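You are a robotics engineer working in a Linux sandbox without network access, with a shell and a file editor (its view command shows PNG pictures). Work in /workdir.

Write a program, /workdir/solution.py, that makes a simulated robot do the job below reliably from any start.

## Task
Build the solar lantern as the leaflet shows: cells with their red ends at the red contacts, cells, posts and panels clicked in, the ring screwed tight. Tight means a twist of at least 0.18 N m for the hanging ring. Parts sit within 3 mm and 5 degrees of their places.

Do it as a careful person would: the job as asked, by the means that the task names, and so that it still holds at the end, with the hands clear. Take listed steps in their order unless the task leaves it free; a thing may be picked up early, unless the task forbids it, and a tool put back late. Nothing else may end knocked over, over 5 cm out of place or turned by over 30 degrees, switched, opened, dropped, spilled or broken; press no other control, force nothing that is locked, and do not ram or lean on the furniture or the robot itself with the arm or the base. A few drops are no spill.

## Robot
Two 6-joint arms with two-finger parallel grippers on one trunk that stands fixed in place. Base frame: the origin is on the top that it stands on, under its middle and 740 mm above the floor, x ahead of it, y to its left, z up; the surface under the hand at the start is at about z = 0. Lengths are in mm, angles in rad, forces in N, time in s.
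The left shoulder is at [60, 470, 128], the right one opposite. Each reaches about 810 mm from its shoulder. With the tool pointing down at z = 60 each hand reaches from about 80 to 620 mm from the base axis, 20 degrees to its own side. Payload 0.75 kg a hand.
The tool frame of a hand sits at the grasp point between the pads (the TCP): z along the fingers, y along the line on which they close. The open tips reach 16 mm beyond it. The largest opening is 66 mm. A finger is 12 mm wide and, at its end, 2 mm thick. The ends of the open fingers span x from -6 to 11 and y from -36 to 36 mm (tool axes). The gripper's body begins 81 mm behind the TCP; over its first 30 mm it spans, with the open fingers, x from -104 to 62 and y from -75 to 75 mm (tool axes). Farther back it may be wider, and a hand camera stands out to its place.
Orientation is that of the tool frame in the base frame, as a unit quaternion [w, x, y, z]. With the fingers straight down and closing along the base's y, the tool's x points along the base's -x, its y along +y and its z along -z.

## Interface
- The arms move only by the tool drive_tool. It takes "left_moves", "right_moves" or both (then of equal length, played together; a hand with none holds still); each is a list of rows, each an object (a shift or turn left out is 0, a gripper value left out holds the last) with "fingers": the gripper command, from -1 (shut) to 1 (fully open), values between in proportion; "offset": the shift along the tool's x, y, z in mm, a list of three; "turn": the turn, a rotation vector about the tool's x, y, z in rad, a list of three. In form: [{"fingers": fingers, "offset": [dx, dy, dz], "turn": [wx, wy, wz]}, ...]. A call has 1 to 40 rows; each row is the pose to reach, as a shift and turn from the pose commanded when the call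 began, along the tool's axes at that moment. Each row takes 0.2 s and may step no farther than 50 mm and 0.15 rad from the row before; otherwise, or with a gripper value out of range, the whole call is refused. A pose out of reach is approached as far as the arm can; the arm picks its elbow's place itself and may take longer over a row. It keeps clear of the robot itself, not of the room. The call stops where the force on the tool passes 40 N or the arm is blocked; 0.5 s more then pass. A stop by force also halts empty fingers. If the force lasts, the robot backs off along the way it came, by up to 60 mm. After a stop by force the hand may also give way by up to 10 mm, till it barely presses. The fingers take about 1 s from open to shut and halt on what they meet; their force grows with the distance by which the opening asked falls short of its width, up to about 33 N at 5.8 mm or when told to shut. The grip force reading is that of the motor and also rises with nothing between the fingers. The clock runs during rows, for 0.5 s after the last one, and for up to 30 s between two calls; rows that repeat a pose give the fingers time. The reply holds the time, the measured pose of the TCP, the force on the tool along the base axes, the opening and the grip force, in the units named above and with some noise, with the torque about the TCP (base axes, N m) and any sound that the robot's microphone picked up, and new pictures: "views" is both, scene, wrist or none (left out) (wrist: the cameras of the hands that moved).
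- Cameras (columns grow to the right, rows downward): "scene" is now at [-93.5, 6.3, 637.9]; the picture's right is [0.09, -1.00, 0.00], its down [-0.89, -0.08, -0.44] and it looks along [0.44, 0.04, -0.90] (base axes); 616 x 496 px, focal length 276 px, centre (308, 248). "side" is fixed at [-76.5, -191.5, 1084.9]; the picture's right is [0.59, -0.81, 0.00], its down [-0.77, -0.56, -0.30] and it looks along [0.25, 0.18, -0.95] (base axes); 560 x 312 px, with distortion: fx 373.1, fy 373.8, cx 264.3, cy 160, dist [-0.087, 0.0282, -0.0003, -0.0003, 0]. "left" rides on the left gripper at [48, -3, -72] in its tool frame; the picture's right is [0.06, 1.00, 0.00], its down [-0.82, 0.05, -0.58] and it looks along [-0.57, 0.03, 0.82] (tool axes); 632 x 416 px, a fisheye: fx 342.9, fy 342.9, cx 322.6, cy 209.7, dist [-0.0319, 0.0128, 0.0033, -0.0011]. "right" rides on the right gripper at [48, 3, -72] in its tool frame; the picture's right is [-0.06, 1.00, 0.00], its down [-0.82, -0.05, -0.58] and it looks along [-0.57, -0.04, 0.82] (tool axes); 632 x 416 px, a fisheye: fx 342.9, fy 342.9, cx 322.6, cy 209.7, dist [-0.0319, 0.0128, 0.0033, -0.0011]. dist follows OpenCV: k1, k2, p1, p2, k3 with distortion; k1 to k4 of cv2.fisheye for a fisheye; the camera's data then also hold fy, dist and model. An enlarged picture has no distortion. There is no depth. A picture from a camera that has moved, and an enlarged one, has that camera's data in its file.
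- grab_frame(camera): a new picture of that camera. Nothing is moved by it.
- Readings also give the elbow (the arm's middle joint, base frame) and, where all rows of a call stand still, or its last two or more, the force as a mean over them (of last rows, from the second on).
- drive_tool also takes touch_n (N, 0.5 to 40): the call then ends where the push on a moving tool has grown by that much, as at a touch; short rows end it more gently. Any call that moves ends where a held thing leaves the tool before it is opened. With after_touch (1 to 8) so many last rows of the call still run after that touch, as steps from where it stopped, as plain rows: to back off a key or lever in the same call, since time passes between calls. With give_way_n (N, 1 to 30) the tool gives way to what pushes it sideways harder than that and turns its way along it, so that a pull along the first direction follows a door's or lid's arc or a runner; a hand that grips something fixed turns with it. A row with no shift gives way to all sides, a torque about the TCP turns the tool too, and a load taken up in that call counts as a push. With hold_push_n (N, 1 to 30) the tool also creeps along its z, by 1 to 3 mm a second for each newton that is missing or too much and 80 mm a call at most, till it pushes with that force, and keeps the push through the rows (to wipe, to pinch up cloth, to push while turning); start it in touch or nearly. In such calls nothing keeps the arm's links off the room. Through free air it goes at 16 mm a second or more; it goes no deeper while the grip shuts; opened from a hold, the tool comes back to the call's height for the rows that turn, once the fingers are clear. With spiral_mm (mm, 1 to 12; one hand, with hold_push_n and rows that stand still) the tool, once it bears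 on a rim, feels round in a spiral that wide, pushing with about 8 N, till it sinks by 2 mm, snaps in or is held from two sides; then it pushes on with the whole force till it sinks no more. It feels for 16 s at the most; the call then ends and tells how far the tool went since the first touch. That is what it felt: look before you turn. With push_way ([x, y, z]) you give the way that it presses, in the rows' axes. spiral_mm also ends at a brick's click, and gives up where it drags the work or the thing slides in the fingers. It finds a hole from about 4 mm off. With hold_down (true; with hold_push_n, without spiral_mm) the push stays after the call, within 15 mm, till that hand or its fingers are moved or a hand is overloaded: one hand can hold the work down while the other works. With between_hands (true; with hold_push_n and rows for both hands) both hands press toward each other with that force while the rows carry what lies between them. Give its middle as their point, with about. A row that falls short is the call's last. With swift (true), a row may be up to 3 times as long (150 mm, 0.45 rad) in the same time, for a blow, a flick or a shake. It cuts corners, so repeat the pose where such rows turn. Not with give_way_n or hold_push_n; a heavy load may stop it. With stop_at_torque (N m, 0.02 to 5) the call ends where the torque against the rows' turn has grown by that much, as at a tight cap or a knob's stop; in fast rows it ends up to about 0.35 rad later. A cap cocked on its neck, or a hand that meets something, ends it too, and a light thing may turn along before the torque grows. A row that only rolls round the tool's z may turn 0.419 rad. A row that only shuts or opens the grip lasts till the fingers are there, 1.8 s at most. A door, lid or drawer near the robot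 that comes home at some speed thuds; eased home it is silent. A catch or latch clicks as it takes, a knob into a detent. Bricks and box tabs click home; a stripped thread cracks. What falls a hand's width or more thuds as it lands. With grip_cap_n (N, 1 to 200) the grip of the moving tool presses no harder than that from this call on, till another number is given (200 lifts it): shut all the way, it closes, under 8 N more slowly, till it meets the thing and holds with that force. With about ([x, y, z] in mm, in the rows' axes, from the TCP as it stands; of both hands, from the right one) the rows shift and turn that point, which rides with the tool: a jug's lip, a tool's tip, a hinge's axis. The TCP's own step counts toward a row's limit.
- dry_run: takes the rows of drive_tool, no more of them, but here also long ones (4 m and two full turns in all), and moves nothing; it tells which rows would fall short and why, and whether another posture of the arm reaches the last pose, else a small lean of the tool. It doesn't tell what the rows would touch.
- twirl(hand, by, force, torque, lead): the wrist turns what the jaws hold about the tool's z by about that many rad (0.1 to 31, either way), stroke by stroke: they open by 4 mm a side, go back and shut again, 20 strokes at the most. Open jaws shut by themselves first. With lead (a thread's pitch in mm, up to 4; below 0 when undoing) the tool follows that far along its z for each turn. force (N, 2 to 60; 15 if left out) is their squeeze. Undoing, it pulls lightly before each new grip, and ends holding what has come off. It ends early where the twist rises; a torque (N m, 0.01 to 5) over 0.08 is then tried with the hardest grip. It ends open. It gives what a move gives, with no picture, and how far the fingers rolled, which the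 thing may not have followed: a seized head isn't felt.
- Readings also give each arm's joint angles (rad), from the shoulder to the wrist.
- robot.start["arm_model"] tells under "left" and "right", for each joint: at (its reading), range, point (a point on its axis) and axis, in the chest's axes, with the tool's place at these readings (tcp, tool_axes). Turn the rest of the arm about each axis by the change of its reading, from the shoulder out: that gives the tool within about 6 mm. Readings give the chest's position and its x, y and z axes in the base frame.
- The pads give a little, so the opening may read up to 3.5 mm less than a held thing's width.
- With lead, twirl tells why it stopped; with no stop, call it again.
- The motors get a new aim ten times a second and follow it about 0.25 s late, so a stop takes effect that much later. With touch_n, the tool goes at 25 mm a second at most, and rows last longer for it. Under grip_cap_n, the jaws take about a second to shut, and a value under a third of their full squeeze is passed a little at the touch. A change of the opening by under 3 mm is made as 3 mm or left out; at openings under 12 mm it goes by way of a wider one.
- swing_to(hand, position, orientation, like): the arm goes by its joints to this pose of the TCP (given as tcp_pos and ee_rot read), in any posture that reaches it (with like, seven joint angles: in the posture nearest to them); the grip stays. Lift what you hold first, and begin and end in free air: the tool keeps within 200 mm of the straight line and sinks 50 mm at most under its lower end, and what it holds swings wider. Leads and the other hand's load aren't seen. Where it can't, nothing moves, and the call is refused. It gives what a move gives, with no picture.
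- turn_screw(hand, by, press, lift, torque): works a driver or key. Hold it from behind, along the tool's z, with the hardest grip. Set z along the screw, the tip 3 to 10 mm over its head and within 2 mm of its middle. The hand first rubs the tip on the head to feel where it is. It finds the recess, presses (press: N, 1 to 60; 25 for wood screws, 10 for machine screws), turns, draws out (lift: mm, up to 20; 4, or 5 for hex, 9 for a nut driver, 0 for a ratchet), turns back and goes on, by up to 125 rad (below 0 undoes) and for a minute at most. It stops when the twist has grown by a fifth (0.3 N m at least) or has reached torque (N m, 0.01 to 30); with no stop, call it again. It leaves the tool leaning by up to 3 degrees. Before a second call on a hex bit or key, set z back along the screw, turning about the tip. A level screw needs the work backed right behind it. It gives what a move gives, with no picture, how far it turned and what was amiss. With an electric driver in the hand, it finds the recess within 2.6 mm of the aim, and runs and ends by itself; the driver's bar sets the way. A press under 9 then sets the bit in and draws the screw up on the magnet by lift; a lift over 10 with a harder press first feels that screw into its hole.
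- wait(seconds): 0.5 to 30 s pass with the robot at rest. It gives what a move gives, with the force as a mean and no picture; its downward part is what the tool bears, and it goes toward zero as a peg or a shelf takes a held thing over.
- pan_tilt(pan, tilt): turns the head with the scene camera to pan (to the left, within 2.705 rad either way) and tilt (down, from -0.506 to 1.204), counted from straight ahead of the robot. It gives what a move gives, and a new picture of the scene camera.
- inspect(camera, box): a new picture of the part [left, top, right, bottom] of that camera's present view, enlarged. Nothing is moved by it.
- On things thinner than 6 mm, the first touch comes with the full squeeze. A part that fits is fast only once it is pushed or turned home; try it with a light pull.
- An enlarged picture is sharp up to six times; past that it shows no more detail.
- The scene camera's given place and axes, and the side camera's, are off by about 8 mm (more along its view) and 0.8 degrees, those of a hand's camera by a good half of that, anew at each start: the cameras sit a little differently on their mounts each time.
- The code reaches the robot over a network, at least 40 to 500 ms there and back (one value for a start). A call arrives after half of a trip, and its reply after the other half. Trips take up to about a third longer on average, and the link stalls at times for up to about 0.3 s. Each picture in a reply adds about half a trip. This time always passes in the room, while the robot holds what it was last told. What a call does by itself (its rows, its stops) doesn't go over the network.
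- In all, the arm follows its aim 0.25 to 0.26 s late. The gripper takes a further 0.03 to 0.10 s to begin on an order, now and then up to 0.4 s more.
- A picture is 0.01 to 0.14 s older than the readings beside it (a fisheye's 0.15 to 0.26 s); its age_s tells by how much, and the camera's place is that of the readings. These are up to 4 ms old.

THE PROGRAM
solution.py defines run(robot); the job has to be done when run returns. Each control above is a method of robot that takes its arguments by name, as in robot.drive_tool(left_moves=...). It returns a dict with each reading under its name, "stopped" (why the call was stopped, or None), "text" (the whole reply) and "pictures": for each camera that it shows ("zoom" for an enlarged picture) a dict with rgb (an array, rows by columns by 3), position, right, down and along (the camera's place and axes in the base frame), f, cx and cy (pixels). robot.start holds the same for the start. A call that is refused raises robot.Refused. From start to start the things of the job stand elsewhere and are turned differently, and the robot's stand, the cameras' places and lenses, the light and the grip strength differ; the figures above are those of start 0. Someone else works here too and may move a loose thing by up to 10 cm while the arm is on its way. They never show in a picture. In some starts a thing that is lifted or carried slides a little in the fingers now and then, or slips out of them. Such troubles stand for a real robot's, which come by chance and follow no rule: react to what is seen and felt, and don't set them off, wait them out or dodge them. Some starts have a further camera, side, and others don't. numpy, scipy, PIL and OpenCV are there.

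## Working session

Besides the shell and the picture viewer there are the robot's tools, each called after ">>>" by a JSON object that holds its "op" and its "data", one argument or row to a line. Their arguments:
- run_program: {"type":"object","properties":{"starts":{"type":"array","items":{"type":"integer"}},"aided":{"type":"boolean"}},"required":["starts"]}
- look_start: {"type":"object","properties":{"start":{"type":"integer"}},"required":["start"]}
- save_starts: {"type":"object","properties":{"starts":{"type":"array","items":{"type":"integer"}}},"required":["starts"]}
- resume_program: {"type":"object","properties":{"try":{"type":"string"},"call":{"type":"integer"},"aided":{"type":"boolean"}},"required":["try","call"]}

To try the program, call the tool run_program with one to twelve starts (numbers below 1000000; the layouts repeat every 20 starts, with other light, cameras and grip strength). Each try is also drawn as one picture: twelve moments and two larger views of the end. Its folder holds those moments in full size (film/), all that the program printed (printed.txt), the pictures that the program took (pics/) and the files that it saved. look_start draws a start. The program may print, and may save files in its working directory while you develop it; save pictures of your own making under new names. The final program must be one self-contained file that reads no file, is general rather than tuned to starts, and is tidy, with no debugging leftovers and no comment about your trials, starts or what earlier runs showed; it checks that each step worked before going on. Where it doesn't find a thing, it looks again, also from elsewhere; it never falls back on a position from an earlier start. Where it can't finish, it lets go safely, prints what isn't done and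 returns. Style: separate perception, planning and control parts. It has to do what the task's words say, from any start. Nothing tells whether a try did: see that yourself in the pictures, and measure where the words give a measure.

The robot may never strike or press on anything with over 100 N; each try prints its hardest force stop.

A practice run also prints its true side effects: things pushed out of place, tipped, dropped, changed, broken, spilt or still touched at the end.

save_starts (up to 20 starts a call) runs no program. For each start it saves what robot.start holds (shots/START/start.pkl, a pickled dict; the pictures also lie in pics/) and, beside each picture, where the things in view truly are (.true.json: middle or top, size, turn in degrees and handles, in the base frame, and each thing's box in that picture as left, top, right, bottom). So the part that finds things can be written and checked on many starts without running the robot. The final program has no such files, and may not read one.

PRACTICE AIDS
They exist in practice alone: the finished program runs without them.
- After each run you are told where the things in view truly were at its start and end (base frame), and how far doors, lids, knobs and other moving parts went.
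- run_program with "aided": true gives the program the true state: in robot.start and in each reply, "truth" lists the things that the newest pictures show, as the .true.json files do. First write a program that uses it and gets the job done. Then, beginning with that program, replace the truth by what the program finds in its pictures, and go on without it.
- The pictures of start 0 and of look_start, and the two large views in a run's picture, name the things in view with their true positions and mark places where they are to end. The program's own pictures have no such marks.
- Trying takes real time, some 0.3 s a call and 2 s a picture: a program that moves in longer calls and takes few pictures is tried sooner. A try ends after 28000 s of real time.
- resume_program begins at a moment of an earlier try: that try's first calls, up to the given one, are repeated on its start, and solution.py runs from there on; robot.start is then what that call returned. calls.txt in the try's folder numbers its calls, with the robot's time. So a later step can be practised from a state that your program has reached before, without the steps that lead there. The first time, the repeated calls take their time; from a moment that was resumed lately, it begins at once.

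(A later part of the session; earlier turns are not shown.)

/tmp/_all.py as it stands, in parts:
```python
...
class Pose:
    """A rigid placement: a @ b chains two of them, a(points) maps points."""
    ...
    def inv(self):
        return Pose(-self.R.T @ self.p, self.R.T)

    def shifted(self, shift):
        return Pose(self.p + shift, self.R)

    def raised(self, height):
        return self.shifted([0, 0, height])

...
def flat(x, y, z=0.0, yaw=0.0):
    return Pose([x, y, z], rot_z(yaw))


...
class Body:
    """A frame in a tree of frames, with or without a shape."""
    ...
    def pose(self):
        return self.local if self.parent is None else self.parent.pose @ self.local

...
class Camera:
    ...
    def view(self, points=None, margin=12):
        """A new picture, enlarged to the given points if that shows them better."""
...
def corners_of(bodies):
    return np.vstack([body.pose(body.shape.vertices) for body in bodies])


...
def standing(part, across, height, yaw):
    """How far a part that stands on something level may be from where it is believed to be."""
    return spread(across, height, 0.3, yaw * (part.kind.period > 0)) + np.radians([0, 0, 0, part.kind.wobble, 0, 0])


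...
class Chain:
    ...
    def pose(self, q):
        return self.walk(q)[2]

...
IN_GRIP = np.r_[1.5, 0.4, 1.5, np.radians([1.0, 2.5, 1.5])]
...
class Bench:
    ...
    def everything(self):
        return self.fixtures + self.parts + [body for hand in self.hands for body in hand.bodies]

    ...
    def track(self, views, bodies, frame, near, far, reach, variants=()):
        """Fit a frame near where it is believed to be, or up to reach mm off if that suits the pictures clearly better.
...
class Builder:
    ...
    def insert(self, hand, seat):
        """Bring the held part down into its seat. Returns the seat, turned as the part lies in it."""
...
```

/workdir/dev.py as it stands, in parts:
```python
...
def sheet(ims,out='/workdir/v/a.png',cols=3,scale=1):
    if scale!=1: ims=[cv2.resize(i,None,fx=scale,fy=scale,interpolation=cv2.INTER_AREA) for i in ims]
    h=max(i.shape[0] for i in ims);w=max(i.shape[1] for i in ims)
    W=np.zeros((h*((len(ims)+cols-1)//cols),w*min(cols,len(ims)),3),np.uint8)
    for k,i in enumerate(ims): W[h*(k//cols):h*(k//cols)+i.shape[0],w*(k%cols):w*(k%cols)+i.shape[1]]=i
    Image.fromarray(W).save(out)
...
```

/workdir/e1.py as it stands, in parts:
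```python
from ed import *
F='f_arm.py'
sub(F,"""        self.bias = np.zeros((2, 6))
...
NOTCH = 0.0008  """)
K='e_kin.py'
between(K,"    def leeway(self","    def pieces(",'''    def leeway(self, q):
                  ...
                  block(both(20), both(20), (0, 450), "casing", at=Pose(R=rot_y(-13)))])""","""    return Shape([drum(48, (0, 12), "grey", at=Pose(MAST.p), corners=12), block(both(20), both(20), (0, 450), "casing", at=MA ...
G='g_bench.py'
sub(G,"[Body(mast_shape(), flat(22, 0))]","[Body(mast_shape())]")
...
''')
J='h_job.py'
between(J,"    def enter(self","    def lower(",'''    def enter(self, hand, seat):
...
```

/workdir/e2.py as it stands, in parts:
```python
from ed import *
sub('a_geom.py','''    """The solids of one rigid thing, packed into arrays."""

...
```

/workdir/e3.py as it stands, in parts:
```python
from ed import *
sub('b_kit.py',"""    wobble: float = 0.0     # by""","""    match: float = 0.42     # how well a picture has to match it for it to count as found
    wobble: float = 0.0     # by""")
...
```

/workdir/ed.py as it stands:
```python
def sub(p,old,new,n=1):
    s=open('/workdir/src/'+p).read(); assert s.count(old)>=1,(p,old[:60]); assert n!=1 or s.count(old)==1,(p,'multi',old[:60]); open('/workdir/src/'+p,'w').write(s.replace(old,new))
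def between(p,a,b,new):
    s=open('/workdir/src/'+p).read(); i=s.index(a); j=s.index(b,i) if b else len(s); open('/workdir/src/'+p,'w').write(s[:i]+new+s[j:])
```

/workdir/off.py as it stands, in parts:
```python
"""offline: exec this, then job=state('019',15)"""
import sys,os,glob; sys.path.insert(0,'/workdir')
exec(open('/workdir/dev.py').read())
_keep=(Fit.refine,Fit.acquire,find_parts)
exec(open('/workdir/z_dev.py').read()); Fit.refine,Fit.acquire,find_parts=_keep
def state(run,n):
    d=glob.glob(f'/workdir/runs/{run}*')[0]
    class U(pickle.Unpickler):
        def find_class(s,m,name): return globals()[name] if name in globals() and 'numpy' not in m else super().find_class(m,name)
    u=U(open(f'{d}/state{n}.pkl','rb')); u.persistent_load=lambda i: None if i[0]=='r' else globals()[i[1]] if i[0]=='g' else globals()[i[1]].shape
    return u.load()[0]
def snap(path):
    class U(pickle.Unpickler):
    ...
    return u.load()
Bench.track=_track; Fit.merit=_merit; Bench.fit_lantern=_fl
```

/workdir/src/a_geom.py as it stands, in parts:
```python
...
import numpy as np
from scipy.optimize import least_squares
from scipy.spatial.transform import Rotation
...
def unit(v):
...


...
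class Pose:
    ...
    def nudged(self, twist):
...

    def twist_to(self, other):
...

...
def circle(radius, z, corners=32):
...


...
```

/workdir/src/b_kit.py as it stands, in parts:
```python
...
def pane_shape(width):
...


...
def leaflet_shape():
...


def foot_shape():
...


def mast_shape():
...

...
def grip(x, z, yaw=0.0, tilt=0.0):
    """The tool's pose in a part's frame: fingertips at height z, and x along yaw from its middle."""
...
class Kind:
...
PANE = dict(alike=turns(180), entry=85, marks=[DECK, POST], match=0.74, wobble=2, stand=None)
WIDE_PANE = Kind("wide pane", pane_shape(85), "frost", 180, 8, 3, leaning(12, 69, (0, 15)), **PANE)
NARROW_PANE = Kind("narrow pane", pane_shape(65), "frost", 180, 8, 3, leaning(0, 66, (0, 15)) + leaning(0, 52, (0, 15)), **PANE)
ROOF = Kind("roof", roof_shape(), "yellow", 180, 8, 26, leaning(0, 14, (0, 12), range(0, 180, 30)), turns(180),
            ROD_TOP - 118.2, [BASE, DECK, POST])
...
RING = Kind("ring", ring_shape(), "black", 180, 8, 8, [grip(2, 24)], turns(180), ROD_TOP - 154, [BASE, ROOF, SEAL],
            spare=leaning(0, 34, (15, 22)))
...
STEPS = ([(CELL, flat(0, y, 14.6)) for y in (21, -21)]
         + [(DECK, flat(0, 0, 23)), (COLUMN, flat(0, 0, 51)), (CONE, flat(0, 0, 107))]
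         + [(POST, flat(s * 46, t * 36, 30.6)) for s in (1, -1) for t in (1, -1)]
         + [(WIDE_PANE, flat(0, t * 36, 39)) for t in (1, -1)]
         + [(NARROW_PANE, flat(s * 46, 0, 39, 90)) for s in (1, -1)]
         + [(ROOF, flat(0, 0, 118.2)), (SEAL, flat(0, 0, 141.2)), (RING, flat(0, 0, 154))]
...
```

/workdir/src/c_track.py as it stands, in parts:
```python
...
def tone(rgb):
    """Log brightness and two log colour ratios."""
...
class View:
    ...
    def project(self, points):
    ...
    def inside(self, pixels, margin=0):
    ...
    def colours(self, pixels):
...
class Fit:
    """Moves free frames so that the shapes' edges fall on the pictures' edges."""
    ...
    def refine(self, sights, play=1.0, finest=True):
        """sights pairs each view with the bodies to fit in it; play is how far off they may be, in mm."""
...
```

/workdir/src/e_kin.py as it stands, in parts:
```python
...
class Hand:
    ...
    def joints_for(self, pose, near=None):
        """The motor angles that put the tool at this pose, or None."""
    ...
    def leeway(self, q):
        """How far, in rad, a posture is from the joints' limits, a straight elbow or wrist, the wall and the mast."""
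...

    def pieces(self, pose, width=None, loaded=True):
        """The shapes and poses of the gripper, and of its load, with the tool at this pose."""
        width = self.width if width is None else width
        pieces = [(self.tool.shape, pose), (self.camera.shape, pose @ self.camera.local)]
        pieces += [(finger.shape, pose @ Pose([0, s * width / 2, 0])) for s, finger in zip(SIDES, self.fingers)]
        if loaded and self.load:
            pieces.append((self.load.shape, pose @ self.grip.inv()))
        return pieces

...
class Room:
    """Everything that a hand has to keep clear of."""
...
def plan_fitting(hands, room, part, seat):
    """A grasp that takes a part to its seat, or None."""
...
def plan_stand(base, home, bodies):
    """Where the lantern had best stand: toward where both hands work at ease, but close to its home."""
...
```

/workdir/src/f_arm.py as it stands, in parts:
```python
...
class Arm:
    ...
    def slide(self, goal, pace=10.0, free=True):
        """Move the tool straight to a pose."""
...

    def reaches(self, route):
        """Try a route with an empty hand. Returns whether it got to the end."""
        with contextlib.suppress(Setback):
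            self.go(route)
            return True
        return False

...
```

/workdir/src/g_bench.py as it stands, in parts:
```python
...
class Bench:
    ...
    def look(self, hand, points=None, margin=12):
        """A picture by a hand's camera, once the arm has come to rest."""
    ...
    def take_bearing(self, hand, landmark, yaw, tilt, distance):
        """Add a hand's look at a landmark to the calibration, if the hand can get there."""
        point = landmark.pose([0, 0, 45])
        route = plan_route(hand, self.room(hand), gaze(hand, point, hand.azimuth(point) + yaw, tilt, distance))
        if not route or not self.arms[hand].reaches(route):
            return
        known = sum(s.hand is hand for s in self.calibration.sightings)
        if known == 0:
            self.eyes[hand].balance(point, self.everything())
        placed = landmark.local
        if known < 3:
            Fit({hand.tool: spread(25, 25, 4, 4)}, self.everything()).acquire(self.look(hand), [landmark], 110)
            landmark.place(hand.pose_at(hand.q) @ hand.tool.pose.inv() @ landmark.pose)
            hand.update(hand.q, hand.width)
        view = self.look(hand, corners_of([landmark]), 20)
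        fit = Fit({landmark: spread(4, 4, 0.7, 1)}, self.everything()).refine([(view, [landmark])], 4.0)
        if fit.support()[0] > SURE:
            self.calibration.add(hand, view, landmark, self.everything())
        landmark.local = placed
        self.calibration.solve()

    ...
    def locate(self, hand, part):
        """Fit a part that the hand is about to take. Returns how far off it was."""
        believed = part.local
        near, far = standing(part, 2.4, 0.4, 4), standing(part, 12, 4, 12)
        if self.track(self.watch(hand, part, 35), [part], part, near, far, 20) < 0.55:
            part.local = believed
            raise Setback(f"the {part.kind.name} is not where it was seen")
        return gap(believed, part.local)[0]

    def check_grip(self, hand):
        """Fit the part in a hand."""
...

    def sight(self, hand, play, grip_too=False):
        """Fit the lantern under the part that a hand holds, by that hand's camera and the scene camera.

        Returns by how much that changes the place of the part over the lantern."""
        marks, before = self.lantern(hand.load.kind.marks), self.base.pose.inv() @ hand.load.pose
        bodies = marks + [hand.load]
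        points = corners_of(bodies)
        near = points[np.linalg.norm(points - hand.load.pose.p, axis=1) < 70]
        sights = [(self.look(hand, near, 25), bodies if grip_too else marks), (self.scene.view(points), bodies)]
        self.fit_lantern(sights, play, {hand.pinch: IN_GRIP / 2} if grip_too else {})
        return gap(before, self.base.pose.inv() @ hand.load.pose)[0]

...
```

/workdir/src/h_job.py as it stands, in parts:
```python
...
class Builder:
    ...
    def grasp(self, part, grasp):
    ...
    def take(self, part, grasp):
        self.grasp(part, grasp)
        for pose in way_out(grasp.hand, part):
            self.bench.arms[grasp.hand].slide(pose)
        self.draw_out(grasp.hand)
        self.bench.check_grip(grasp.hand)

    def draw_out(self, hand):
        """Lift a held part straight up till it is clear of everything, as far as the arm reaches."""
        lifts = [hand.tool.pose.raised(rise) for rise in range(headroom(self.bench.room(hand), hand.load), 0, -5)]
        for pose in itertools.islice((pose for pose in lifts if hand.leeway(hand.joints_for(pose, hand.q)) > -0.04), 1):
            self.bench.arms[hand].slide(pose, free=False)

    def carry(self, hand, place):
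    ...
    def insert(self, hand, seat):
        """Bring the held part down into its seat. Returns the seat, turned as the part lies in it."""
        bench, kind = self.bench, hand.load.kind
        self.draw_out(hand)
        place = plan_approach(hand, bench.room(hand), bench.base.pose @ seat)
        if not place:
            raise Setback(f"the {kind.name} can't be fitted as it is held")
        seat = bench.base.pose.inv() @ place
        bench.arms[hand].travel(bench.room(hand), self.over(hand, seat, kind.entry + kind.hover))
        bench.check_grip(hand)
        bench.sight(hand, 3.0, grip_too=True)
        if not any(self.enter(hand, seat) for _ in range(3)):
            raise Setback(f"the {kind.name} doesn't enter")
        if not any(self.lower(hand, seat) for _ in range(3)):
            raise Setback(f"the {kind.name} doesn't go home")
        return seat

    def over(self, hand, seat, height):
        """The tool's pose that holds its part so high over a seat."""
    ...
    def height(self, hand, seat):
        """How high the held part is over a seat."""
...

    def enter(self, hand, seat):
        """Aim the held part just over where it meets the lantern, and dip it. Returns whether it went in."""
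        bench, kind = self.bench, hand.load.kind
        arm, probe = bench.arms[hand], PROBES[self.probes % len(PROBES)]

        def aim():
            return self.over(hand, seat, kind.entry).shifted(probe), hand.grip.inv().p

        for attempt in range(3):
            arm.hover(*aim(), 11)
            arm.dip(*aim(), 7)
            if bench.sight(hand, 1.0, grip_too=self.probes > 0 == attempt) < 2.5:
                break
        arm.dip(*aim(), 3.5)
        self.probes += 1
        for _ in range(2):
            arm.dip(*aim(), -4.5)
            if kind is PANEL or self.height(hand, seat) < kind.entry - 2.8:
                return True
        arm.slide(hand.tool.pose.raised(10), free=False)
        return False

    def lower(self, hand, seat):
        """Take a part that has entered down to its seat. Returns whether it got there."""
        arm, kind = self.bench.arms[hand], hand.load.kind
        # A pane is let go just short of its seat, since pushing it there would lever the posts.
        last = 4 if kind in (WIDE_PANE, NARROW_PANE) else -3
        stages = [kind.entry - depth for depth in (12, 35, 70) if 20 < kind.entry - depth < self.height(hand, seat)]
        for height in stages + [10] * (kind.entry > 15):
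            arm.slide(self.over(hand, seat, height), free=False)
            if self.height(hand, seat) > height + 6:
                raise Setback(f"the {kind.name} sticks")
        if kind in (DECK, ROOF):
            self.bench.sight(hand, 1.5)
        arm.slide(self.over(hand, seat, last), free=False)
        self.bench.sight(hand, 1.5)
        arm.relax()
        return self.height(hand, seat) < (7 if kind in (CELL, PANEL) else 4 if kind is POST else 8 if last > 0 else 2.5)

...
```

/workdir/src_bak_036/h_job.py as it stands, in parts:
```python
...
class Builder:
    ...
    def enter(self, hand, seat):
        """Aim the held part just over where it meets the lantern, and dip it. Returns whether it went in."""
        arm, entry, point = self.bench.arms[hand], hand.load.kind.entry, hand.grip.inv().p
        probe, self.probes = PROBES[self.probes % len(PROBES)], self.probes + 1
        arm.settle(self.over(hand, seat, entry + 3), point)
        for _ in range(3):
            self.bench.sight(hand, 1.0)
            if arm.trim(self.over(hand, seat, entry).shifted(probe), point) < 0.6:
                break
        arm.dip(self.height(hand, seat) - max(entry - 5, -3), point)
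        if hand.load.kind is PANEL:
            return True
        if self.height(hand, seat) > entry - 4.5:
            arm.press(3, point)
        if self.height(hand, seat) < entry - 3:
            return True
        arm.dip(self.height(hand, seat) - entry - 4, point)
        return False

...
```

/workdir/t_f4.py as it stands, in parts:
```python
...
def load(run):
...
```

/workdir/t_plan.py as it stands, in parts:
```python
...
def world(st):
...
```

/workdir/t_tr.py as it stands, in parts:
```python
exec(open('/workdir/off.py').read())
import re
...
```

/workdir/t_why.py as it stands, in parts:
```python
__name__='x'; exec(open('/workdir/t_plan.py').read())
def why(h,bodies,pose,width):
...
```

```bash
cd /workdir && cat > t_st.py <<'E'
exec(open('/workdir/off.py').read())
ims=[]
for f in sorted(glob.glob('/workdir/runs/031_*/k/*_track_pane.pkl')):
    if 'start38' in f or ('start29' in f and int(os.path.basename(f)[:4])>870) or ('start34' in f and 870<int(os.path.basename(f)[:4])<1000): continue
    b,views,bodies,frame,near,far,reach,*var=snap(f)
    if frame is bodies[0]: continue
    v=views[0]; p=bodies[0]; w=p.shape.vertices[:,0].max(); s=np.sign(p.pose.inv()(v.camera.pose.p)[0])
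    P=v.project(p.pose([[s*w,0,0],[s*w,0,80],[s*(w-.75),0,83],[-s*(w-.75),0,83]]))
    x=int(P[:,0].mean()); im=np.clip(v.rgb,0,255).astype(np.uint8); im=cv2.copyMakeBorder(im,0,max(0,640-im.shape[0]),0,0,0)[:640,x-24:x+24].copy()
    for q in P: cv2.line(im,(0,int(round(q[1]))),(7,int(round(q[1]))),(255,0,0))
    cv2.putText(im,f[23:25],(0,620),0,.45,(255,128,0),1); cv2.putText(im,os.path.basename(f)[1:4],(0,635),0,.45,(255,128,0),1)
    ims.append(im)
sheet(ims,cols=21,scale=1.3); print(len(ims))
E
python3 t_st.py
```

```text
41
```

View /workdir/v/a.png

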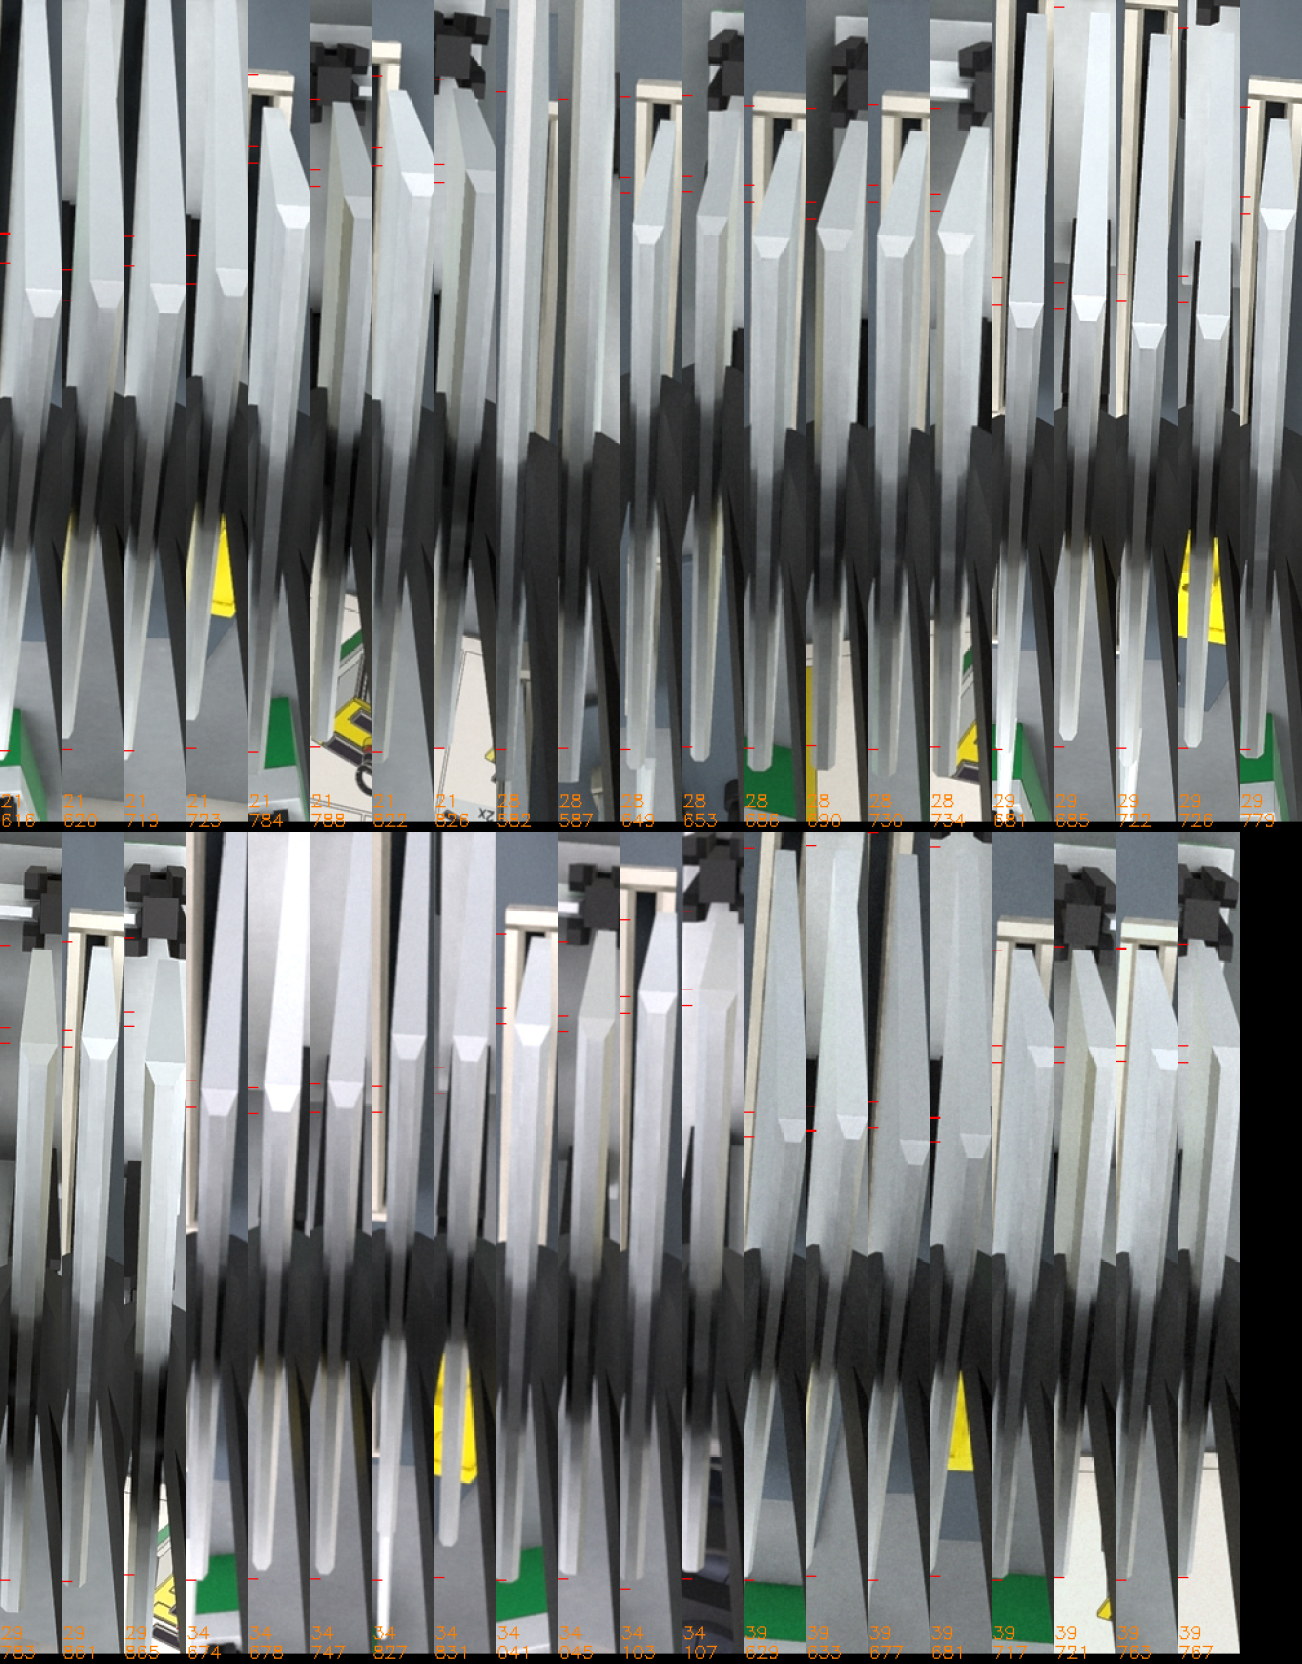

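```bash
cd /workdir && cat >> src/c_track.py <<'E'


def edge_evidence(view, points, sign):
    """For each point of a line, how strongly the picture has an edge across it; brighter onward if sign > 0, darker if < 0."""
    pixels = view.project(points)
    along = unit(np.gradient(pixels, axis=0))
    aside = along[:, None, ::-1] * [1, -1] * np.array([-1.0, 0, 1])[:, None]
    before, after = (tone(view.colours((pixels + along * step)[:, None] + aside).mean(1)) for step in (-1.5, 1.5))
    size = (sign * (after - before)[:, 0] if sign else np.linalg.norm(after - before, axis=1)) * view.inside(pixels, 3)
    peaks = np.flatnonzero((size == maximum_filter1d(size, 13)) & (size > 0.012))
    bumps = 5 * size[peaks] / (size[peaks] + 0.03) - 0.5 * ((np.arange(len(size))[:, None] - peaks) / 4) ** 2
    return bumps.max(1, initial=0)


def match_ends(view, pane, frame, deviations):
    """Seen edge-on, a pane shows little but its ends and a bright bevel. Shift and swing its frame, in the pane's plane,
    till these lie on edges of the picture. deviations are those along the frame's x and z, and about its y."""
    half, blunt = np.sign(pane.pose.inv()(view.camera.pose.p)[0]) * (pane.shape.vertices[:, 0].max() - np.array([0, 0.75]))
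    marks = pane.pose([[half, 0, 3], [half, 0, 80], [blunt, 0, 83], [-blunt, 0, 83]])
    into_frame = frame.pose.inv()
    eye = into_frame(view.camera.pose.p)
    grid = [np.arange(-min(12 * d, most), min(12 * d, most), step) for d, most, step in zip(deviations, (11, 11, 0.4), (0.25, 0.5, 0.004))]
    x, z, swing = np.meshgrid(*grid, indexing="ij", sparse=True)
    score = -sum(1.2 * np.log1p((value / d) ** 2 / 2) for value, d in zip((x, z, swing), deviations))
    places = [complex(*(mark - eye)[[2, 0]]) for mark in into_frame(marks)]
    onward = np.sign(np.angle(places[3] / places[1]))
    for mark, place, sign in zip(marks, places, (0, 1, -1, 0)):
        if mark[2] > pane.shape.rack:
            mark, angles = into_frame(mark), np.arange(-0.3, 0.3, 0.0007)
            line = place * np.exp(1j * onward * angles) - place
            evidence = edge_evidence(view, frame.pose(mark + np.c_[line.imag, 0 * angles, line.real]), sign)
            moved = place + complex(mark[2], mark[0]) * (np.exp(1j * swing) - 1) + z + 1j * x
            score = score + np.interp(onward * np.angle(moved / place), angles, evidence, 0, 0)
    x, z, swing = (values[i] for values, i in zip(grid, np.unravel_index(score.argmax(), score.shape)))
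    frame.local = frame.local.nudged([x, 0, z, 0, swing, 0])
E
python3 - <<'E'
import sys; sys.path.insert(0,'/workdir')
from ed import *
sub('a_geom.py','from scipy.optimize','from scipy.ndimage import maximum_filter1d\nfrom scipy.optimize')
E
cat > t_st.py <<'E'
exec(open('/workdir/off.py').read())
ims=[]; out=[]
for f in sorted(glob.glob('/workdir/runs/031_*/k/*_track_pane.pkl')):
    if 'start38' in f or ('start34' in f and 870<int(os.path.basename(f)[:4])<1000): continue
    b,views,bodies,frame,near,far,reach,*var=snap(f)
    for x in b.everything(): x.shape.rack=getattr(x.shape,'rack',-np.inf)
    if (frame is bodies[0])!=(sys.argv[1]=='loc'): continue
    v=views[0]; p=bodies[0]; w=p.shape.vertices[:,0].max(); s=np.sign(p.pose.inv()(v.camera.pose.p)[0])
    def marks(): return v.project(p.pose([[s*w,0,3],[s*w,0,80],[s*(w-.75),0,83],[-s*(w-.75),0,83]]))
    if frame is p: b.track(views,bodies,frame,standing(p,2.4,.4,4),standing(p,12,.8,12),20); dev=[3,.3,.003]
    else: Fit({frame:IN_GRIP*[.01,1,.01,1,.01,1]},b.everything()).refine([(v,bodies)],2.5); dev=[3,1,.012]
    P0=marks(); before=frame.local; t=time.time(); match_ends(v,p,frame,dev); P=marks(); d=before.twist_to(frame.local)
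    out.append(f'{f[23:25]}/{os.path.basename(f)[1:4]}:{d[0]:.1f},{d[2]:.1f},{np.degrees(d[4]):.1f}')
    x=int(P[:,0].mean()); im=np.clip(v.rgb,0,255).astype(np.uint8); im=cv2.copyMakeBorder(im,0,max(0,640-im.shape[0]),0,0,0)[:640,x-24:x+24].copy()
    for q in P0: cv2.line(im,(0,int(round(q[1]))),(5,int(round(q[1]))),(255,0,0))
    for q in P: cv2.circle(im,(int((q[0]-x+24)*16),int(q[1]*16)),24,(0,0,255),-1,cv2.LINE_AA,4)
    cv2.putText(im,f[23:25],(0,620),0,.45,(255,128,0),1); cv2.putText(im,os.path.basename(f)[1:4],(0,635),0,.45,(255,128,0),1)
    ims.append(im)
sheet(ims,cols=24,scale=1.1); print(len(ims),time.time()-t,' '.join(out))
E
python3 t_st.py grip
```

```text
48 0.905005931854248 21/616:-4.8,1.5,-0.5 21/620:-0.8,1.5,1.1 21/719:-3.5,0.5,0.5 21/723:-1.5,0.5,-0.9 21/784:-4.2,0.0,0.0 21/788:5.7,-3.5,-0.7 21/822:-1.7,-0.5,0.0 21/826:-0.7,0.5,0.0 28/582:2.3,-0.0,0.0 28/587:0.8,0.0,-0.2 28/649:-4.3,-1.0,0.5 28/653:-3.3,-1.0,0.9 28/686:-3.8,-1.0,0.5 28/690:-1.5,-2.5,0.0 28/730:-3.5,-0.5,1.6 28/734:-2.5,-2.5,0.2 29/681:-1.8,0.0,0.5 29/685:-1.0,1.0,1.1 29/722:-4.2,-0.0,0.0 29/726:-2.0,-1.0,2.8 29/779:-1.0,-0.5,0.0 29/783:-1.2,-0.5,0.7 29/861:-0.7,-0.5,0.0 29/865:8.8,-1.0,0.2 29/909:-10.5,-0.5,-0.2 29/931:-11.0,-1.5,0.0 29/979:-1.8,-0.0,0.7 29/006:-3.8,-1.0,-0.2 29/053:1.2,0.0,0.0 29/078:-9.0,-0.0,0.2 29/112:1.5,0.5,0.0 34/674:-0.8,1.0,0.7 34/678:0.3,0.5,0.7 34/747:0.2,0.5,0.2 34/827:4.0,-0.0,-0.2 34/831:1.5,5.0,0.2 34/041:-1.0,-0.5,1.4 34/045:0.0,0.0,1.6 34/103:0.3,1.0,0.7 34/107:-0.3,1.0,0.2 39/629:-0.5,1.0,0.9 39/633:-1.0,1.5,0.7 39/677:-3.0,0.0,0.9 39/681:-1.2,0.5,1.1 39/717:0.0,0.0,0.5 39/721:-0.2,-0.0,0.2 39/763:-0.5,0.5,0.5 39/767:-0.3,0.5,0.0
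```

View /workdir/v/a.png

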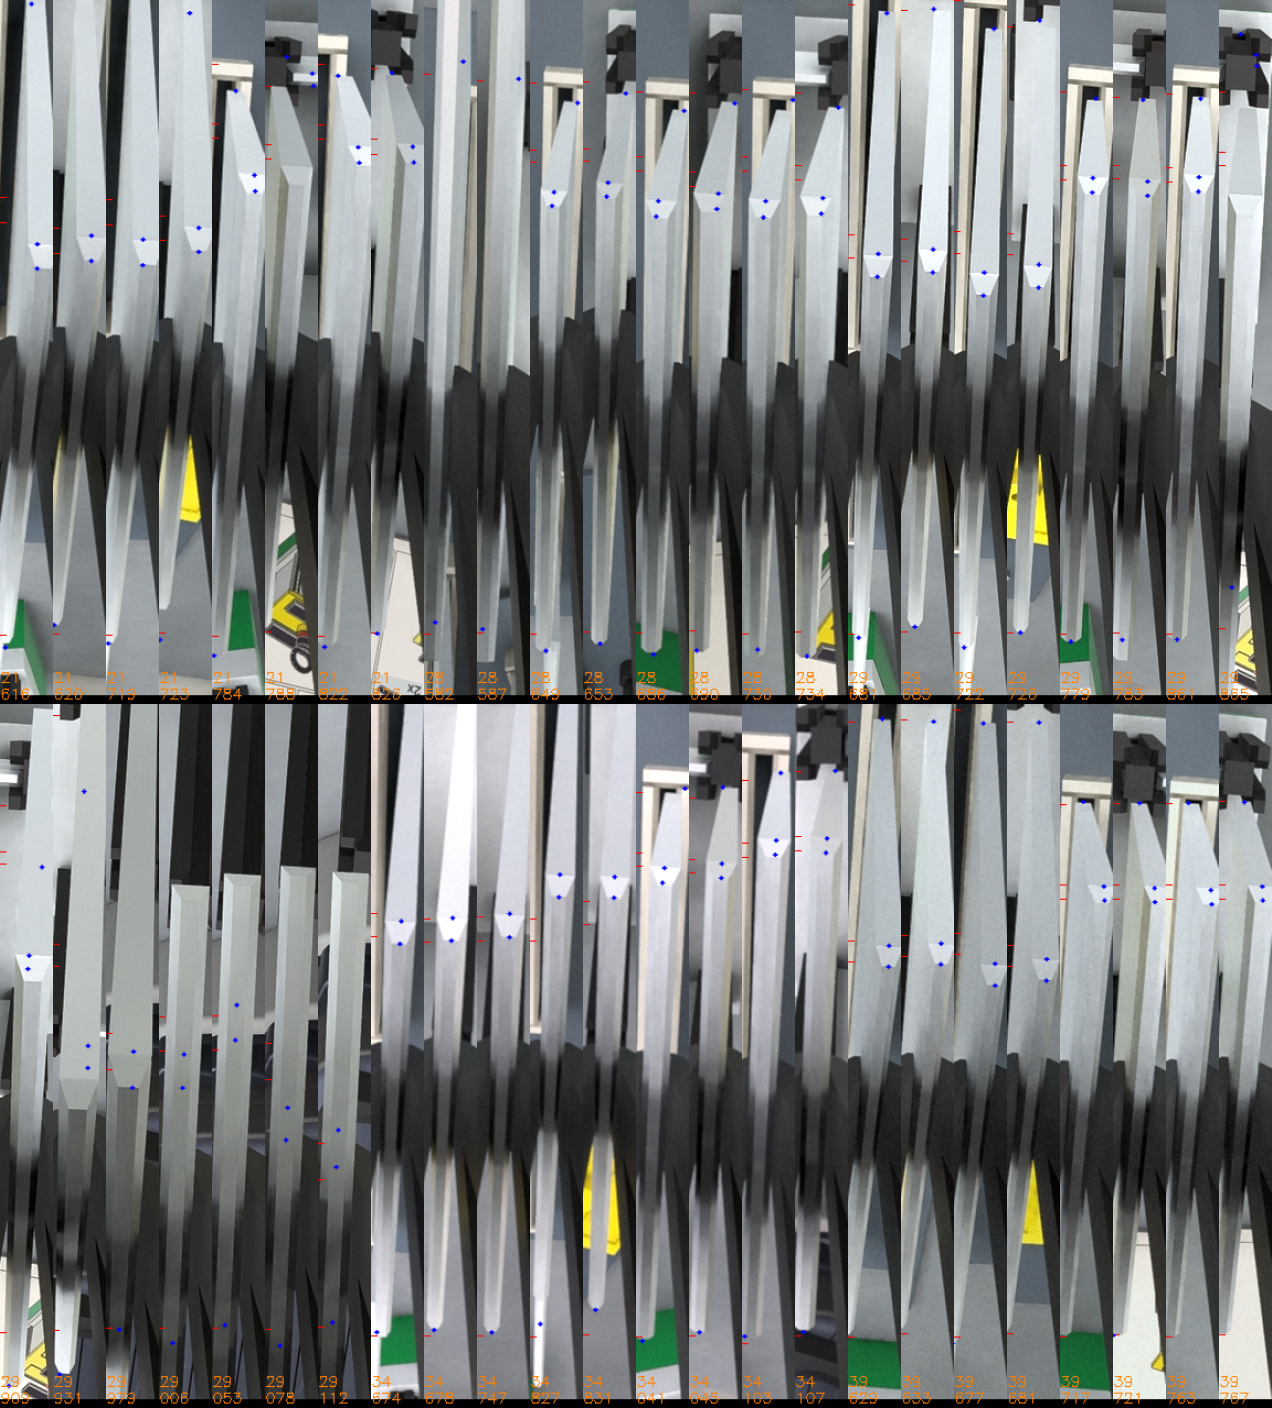

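```bash
cd /workdir && python3 t_st.py loc; cat t_plan.py
```

```text
21 0.4124720096588135 21/608:-1.3,-0.1,0.0 21/711:-3.0,-0.1,0.0 21/776:-0.3,-0.1,0.0 21/814:-0.2,-0.1,0.0 28/574:-11.0,-0.1,0.0 28/639:4.5,-0.1,0.0 28/678:5.5,-0.1,0.0 28/722:-2.8,-0.1,0.0 29/673:-2.0,-0.1,0.0 29/714:-1.0,-0.1,0.0 29/771:-0.7,-0.1,0.0 29/853:7.2,-0.1,0.0 34/666:-1.2,-0.1,0.0 34/813:-10.2,-0.1,0.0 34/818:4.2,-0.1,0.0 34/033:-0.5,-0.1,0.0 34/093:-0.3,-0.1,0.0 39/621:0.0,-0.1,0.0 39/669:-0.5,-0.1,0.0 39/709:0.0,-0.1,0.0 39/754:-0.2,-0.1,0.0
exec(open('/workdir/dev.py').read())
NAMES={BASE:'lantern base',DECK:'lantern deck',ROOF:'lantern roof',COLUMN:'led column',CONE:'mirror cone',SEAL:'red seal',CELL:'lantern cell',POST:'corner post',WIDE_PANE:'wide frosted pane',NARROW_PANE:'narrow frosted pane',RING:'ring',PANEL:'panel'}
def world(st):
    S=pickle.load(open(f'shots/{st}/start.pkl','rb')); T=json.load(open(glob.glob(f'shots/{st}/pics/*scene.true.json')[0])); T=T['things'] if isinstance(T,dict) else T
    T=T+[dict(name='ring',centre=[75,-330,0],yaw=-90),dict(name='panel',centre=[22,-192,0],yaw=-90),dict(name='panel',centre=[22,-308,0],yaw=-90)]
    parts=[Part(k,flat(*x['centre'][:2],k.rest,x['yaw'])) for k in NAMES for x in T if x['name']==NAMES[k]]
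    return [Hand(s,S) for s in('left','right')],parts
if __name__=='__main__':
  for arg in sys.argv[1:]:
    st,*at=map(int,arg.split(','))
    hands,parts=world(st); base=parts[0]; fix=[Body(foot_shape(),Pose(h.foot)) for h in hands]+[Body(mast_shape(),flat(22,0)),Body(leaflet_shape(),flat(345,0))]
    if at: base.local=flat(at[0],at[1],1,at[2] if len(at)>2 else base.pose.yaw)
    out=[]; t=time.time()
    for kind,seat in STEPS:
        part=min([p for p in parts if p.kind is kind and p.parent is None],key=lambda p:abs(p.pose.p[1]))
        room=Room([p for p in parts+fix if p is not part])
        if kind is RING: part.local=flat(110,-70,0,-90)
        g=plan_fitting(hands,room,part,base.pose@seat)
        if g:
            q=g.hand.joints_for((g.put@g.grip).raised(kind.entry+3))
            out.append(f'{kind.name[:2]}{g.hand.side[0]}{q[2]:.1f}')
        else: out.append('NONE-'+kind.name[:3])
        part.parent=base; part.local=seat
    print(st,ps(base.pose),' '.join(out),f'{time.time()-t:.0f}s')
```

View /workdir/v/a.png

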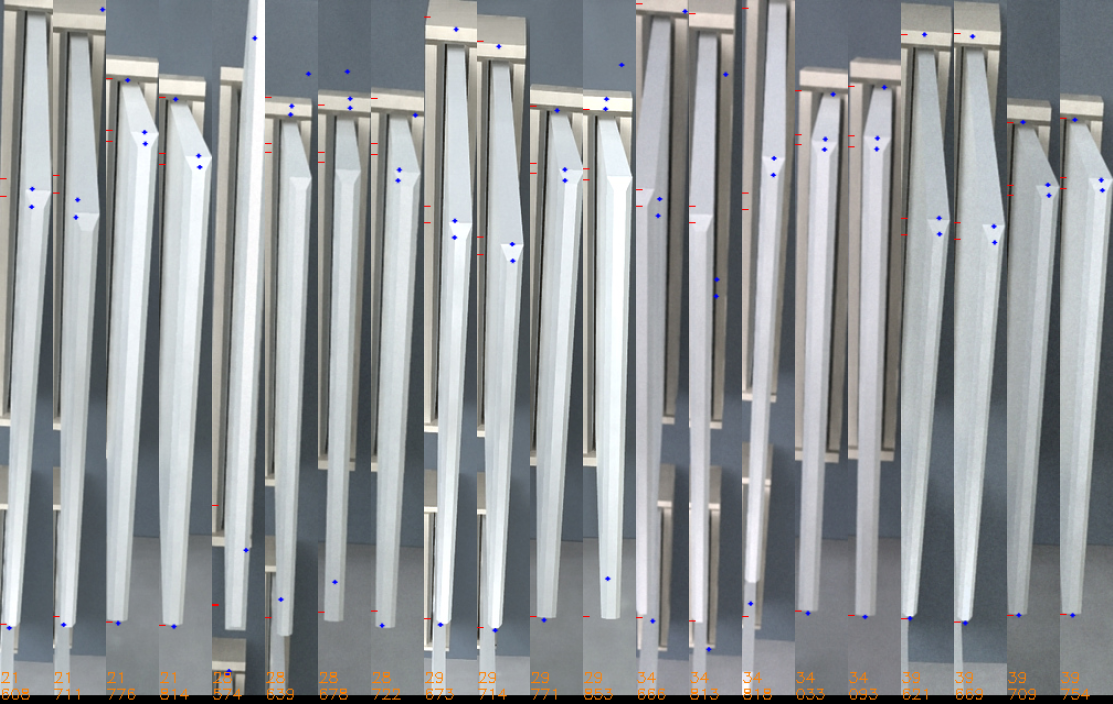

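```bash
cd /workdir && cat > e4.py <<'E'
from ed import *
C='c_track.py'
between(C,'def edge_evidence(',None,'''def edge_evidence(view, points, sign):
    """For each point of a line that leads out of a thing, how likely it lies on an edge that no bolder edge comes before.

    With a sign, only edges count at which the picture gets brighter (1) or darker (-1)."""
    pixels = view.project(points)
    along = unit(np.gradient(pixels, axis=0))
    aside = along[:, None, ::-1] * [1, -1] * np.array([-1.0, 0, 1])[:, None]
    before, after = (tone(view.colours((pixels + along * step)[:, None] + aside).mean(1)) for step in (-1.5, 1.5))
    boldness = np.linalg.norm(after - before, axis=1) * view.inside(pixels, 3)
    size = sign * (after - before)[:, 0] * view.inside(pixels, 3) if sign else boldness
    peaks = np.flatnonzero((size == maximum_filter1d(size, 13)) & (size > 0.012))
    passed = np.maximum.accumulate(boldness)[np.maximum(peaks - 15, 0)]
    worth = 5 * size[peaks] / (size[peaks] + 0.03) / (1 + (passed / 0.2) ** 4)
    return (worth - 0.5 * ((np.arange(len(size))[:, None] - peaks) / 4) ** 2).max(1, initial=0)


def match_ends(view, pane, frame):
    """Seen edge-on, a pane shows little but its ends and a bright bevel.

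    Shifts and swings the frame that carries it, within the pane's plane, till these lie on edges of the picture."""
    half, blunt = np.sign(pane.pose.inv()(view.camera.pose.p)[0]) * (pane.shape.vertices[:, 0].max() - np.array([0, 0.75]))
    marks = frame.pose.inv()(pane.pose([[half, 0, 3], [half, 0, 80], [blunt, 0, 83], [-blunt, 0, 83]]))
    # Places in the plane are complex numbers: the frame's z, and its x.
    places, eye = marks @ [1j, 0, 1], frame.pose.inv()(view.camera.pose.p) @ [1j, 0, 1]
    onward = np.sign(np.angle((places[3] - eye) / (places[1] - eye)))
    grid = np.arange(-12, 12, 0.25), np.arange(-10, 10, 0.5), np.arange(-0.3, 0.3, 0.004)
    x, z, swing = np.meshgrid(*grid, indexing="ij", sparse=True)
    score = -1.2 * sum(np.log1p(value ** 2 / 2) for value in (x / 3, z / 1, swing / 0.012))
    for mark, place, sign, outward in zip(marks, places, (0, -1, 1, 0), onward * np.array([-1, -1, -1, 1])):
        angles = np.arange(-0.25, 0.25, 0.0007)
        line = eye + (place - eye) * np.exp(1j * outward * angles)
        evidence = edge_evidence(view, frame.pose(np.c_[line.imag, np.full(len(line), mark[1]), line.real]), sign)
        moved = place * np.exp(1j * swing) + z + 1j * x
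        score = score + np.interp(outward * np.angle((moved - eye) / (place - eye)), angles, evidence, 0, 0)
    x, z, swing = (values[i] for values, i in zip(grid, np.unravel_index(score.argmax(), score.shape)))
    frame.local = frame.local.nudged([x, 0, z, 0, swing, 0])
''')
B='b_kit.py'
between(B,'WIDE_PANE = Kind','ROOF = Kind','''WIDE_PANE = Kind("wide pane", pane_shape(85), "frost", 180, 8, 3, [grip(12, 69), grip(12, 70, 0, 15), grip(24, 71, 0, -8)], **PANE)
NARROW_PANE = Kind("narrow pane", pane_shape(65), "frost", 180, 8, 3, [grip(x, z, 0, tilt) for z in (66, 52)
                                                                       for x, tilt in ((2, 0), (0, 15), (14, -8))], **PANE)
PANES = (WIDE_PANE, NARROW_PANE)
''')
G='g_bench.py'
sub(G,"standing(part, 12, 4, 12)","standing(part, 12, 0.8 if part.kind in PANES else 4, 12)")
sub(G,'''    def sight(self''','''    def check_pane(self, hand):
        """Fit the pane in a hand: first across its plane, then within it."""
        view = self.look(hand, corners_of([hand.load]), 45)
        for play in (2.5, 1.0):
            Fit({hand.pinch: IN_GRIP * [0.01, 1, 0.01, 1, 0.01, 1]}, self.everything()).refine([(view, [hand.load])], play)
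            if play > 1:
                match_ends(view, hand.load, hand.pinch)

    def sight(self''')
sub(G,"self.arms[hand].reaches(route)","self.arms[hand].attempt(route)",2)
sub('f_arm.py',"def reaches(self, route)","def attempt(self, route)")
sub('e_kin.py','''    def pieces(self''','''    def reaches(self, pose):
        """Whether the tool can get to a nearby pose."""
        return self.leeway(self.joints_for(pose, self.q)) > -0.04

    def pieces(self''')
J='h_job.py'
sub(J,"""        for pose in itertools.islice((pose for pose in lifts if hand.leeway(hand.joints_for(pose, hand.q)) > -0.04), 1):
            self.bench.arms[hand].slide(pose, free=False)
""","""        highest = next(filter(hand.reaches, lifts), None)
        if highest:
            self.bench.arms[hand].slide(highest, free=False)
""")
sub(J,"""        self.bench.check_grip(grasp.hand)
""","""        if part.kind not in PANES:
            self.bench.check_grip(grasp.hand)
""")
sub(J,"""        bench.check_grip(hand)
        bench.sight(hand, 3.0, grip_too=True)
""","")
sub(J,'''    def enter(self''','''    def size_up(self, hand, seat):
        """From over its seat, see how the part lies in the fingers and where the lantern stands."""
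        bench, kind = self.bench, hand.load.kind
        if kind in PANES:
            # Beside the lantern, the pane's lower end shows against the bare work top.
            beside = hand.tool.pose.shifted(32 * unit(bench.base.pose.R @ seat.p * [1, 1, 0]))
            if hand.reaches(beside):
                bench.arms[hand].slide(beside)
            bench.check_pane(hand)
            bench.arms[hand].slide(self.over(hand, seat, kind.entry + kind.hover))
        else:
            bench.check_grip(hand)
        bench.sight(hand, 3.0, grip_too=kind not in PANES)

    def enter(self''')
sub(J,"""        for attempt in range(3):
            arm.hover""","""        self.size_up(hand, seat)
        for _ in range(3):
            arm.hover""")
sub(J,"bench.sight(hand, 1.0, grip_too=self.probes > 0 == attempt)","bench.sight(hand, 1.0)")
sub(J,"""        arm.slide(hand.tool.pose.raised(10), free=False)
        return False""","""        arm.slide(hand.tool.pose.raised(kind.entry + kind.hover - self.height(hand, seat)), free=False)
        return False""")
sub(J,"kind in (WIDE_PANE, NARROW_PANE)","kind in PANES")
E
python3 e4.py; sed -i 's/match_ends(v,p,frame,dev)/match_ends(v,p,frame)/' t_st.py; python3 t_st.py grip
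cat > t_pl2.py <<'E'
exec(open('/workdir/t_plan.py').read().split("if __name__")[0])
for st in range(int(sys.argv[1]),20,2):
    hands,parts=world(st); base=parts[0]; fix=[Body(foot_shape(),Pose(h.foot)) for h in hands]+[Body(mast_shape()),Body(leaflet_shape(),flat(345,0))]
    base.local=plan_stand(base,base.pose,fix+parts[1:])
    out=[]; t=time.time()
    for kind,seat in STEPS:
        part=min([p for p in parts if p.kind is kind and p.parent is None],key=lambda p:abs(p.pose.p[1]))
        room=Room([p for p in parts+fix if p is not part])
        if kind is RING: part.local=flat(110,-70,0,-90)
        g=plan_fitting(hands,room,part,base.pose@seat)
        if not g: out.append('NONE-'+kind.name[:3])
        elif kind in PANES: out.append(f'{kind.name[:1]}{g.hand.side[0]}{kind.grips.index(g.grip)}')
        part.parent=base; part.local=seat
    print(st,f'{base.pose.p[:2].round()} {base.pose.yaw:.0f}',' '.join(out),f'{time.time()-t:.0f}s',flush=True)
E
(python3 t_pl2.py 0 > p0.txt & python3 t_pl2.py 1 > p1.txt; wait); cat p0.txt p1.txt
```

```text
48 0.892949104309082 21/616:-4.8,2.0,-0.2 21/620:-0.5,1.0,1.4 21/719:-3.5,0.5,0.5 21/723:-2.7,7.5,0.5 21/784:-4.2,0.0,0.0 21/788:-2.0,2.0,1.4 21/822:-1.7,-0.5,0.0 21/826:-0.7,0.5,0.0 28/582:2.3,-0.0,0.0 28/587:0.8,0.0,-0.2 28/649:-4.3,-0.5,0.5 28/653:-3.3,-1.0,0.9 28/686:-3.8,-1.0,0.5 28/690:-1.5,-2.5,0.0 28/730:-3.5,-0.5,1.4 28/734:-2.5,-2.5,0.2 29/681:-1.8,0.0,0.7 29/685:-1.0,1.0,1.1 29/722:-4.2,-0.0,0.0 29/726:-2.0,-1.0,2.8 29/779:-1.0,-0.5,0.0 29/783:-1.2,0.0,0.9 29/861:-0.7,-0.5,0.2 29/865:-3.3,-1.5,3.0 29/909:-11.8,0.5,0.5 29/931:11.3,-0.5,0.0 29/979:-1.8,-0.0,0.7 29/006:-3.8,-1.0,-0.2 29/053:1.2,0.0,0.0 29/078:-9.3,-0.0,0.0 29/112:1.0,0.5,-0.2 34/674:-0.8,1.0,0.7 34/678:0.3,0.5,0.7 34/747:0.2,0.5,0.2 34/827:4.0,-0.0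,-0.2 34/831:1.5,5.5,0.2 34/041:-1.2,0.0,1.4 34/045:0.0,0.0,1.6 34/103:0.3,1.0,0.7 34/107:-0.0,1.0,0.2 39/629:-0.5,1.0,0.9 39/633:-1.0,1.5,0.9 39/677:-3.0,0.0,0.9 39/681:-1.0,0.0,1.4 39/717:0.0,0.0,0.5 39/721:-0.2,0.5,0.2 39/763:-0.5,0.5,0.5 39/767:-0.3,0.5,0.2
0 [202.  14.] -71 NONE-cel wl1 wl1 nl0 nl0 NONE-rin 8s
2 [205.  25.] -110 wl1 wl2 nl0 nl0 9s
4 [205.  25.] -90 wl1 wl2 nl0 nl0 9s
6 [205.  25.] -81 wl1 wl2 nl0 nl0 8s
8 [205.  25.] -106 wl1 wl2 nl0 nl0 9s
10 [205.  25.] -53 wl2 wl1 nl0 nl0 16s
12 [205.  25.] -105 wl1 wl2 nl0 nl0 9s
14 [205.  25.] -71 wl1 wl1 nl0 nl0 NONE-rin 8s
16 [205.  25.] -106 wl1 wl2 nl0 nl0 8s
18 [205.  25.] -72 wl1 wl1 nl0 nl0 8s
1 [205.  25.] -77 wl1 wl2 nl0 nl0 8s
3 [205.  25.] -92 wl1 wl2 nl0 nl0 9s
5 [205.  25.] -101 wl1 wl2 nl0 nl0 9s
7 [205.  25.] -73 wl1 wl1 nl0 nl0 8s
9 [205.  25.] -76 wl1 wl1 nl0 nl0 8s
11 [205.  25.] -100 wl1 wl2 nl0 nl0 8s
13 [205.  25.] -106 wl1 wl2 nl0 nl0 8s
15 [205.  25.] -107 wl1 wl2 nl0 nl0 8s
17 [205.  20.] -93 wl1 wl2 nl0 nl0 8s
19 [205.  25.] -89 wl1 wl2 nl0 nl0 8s
```

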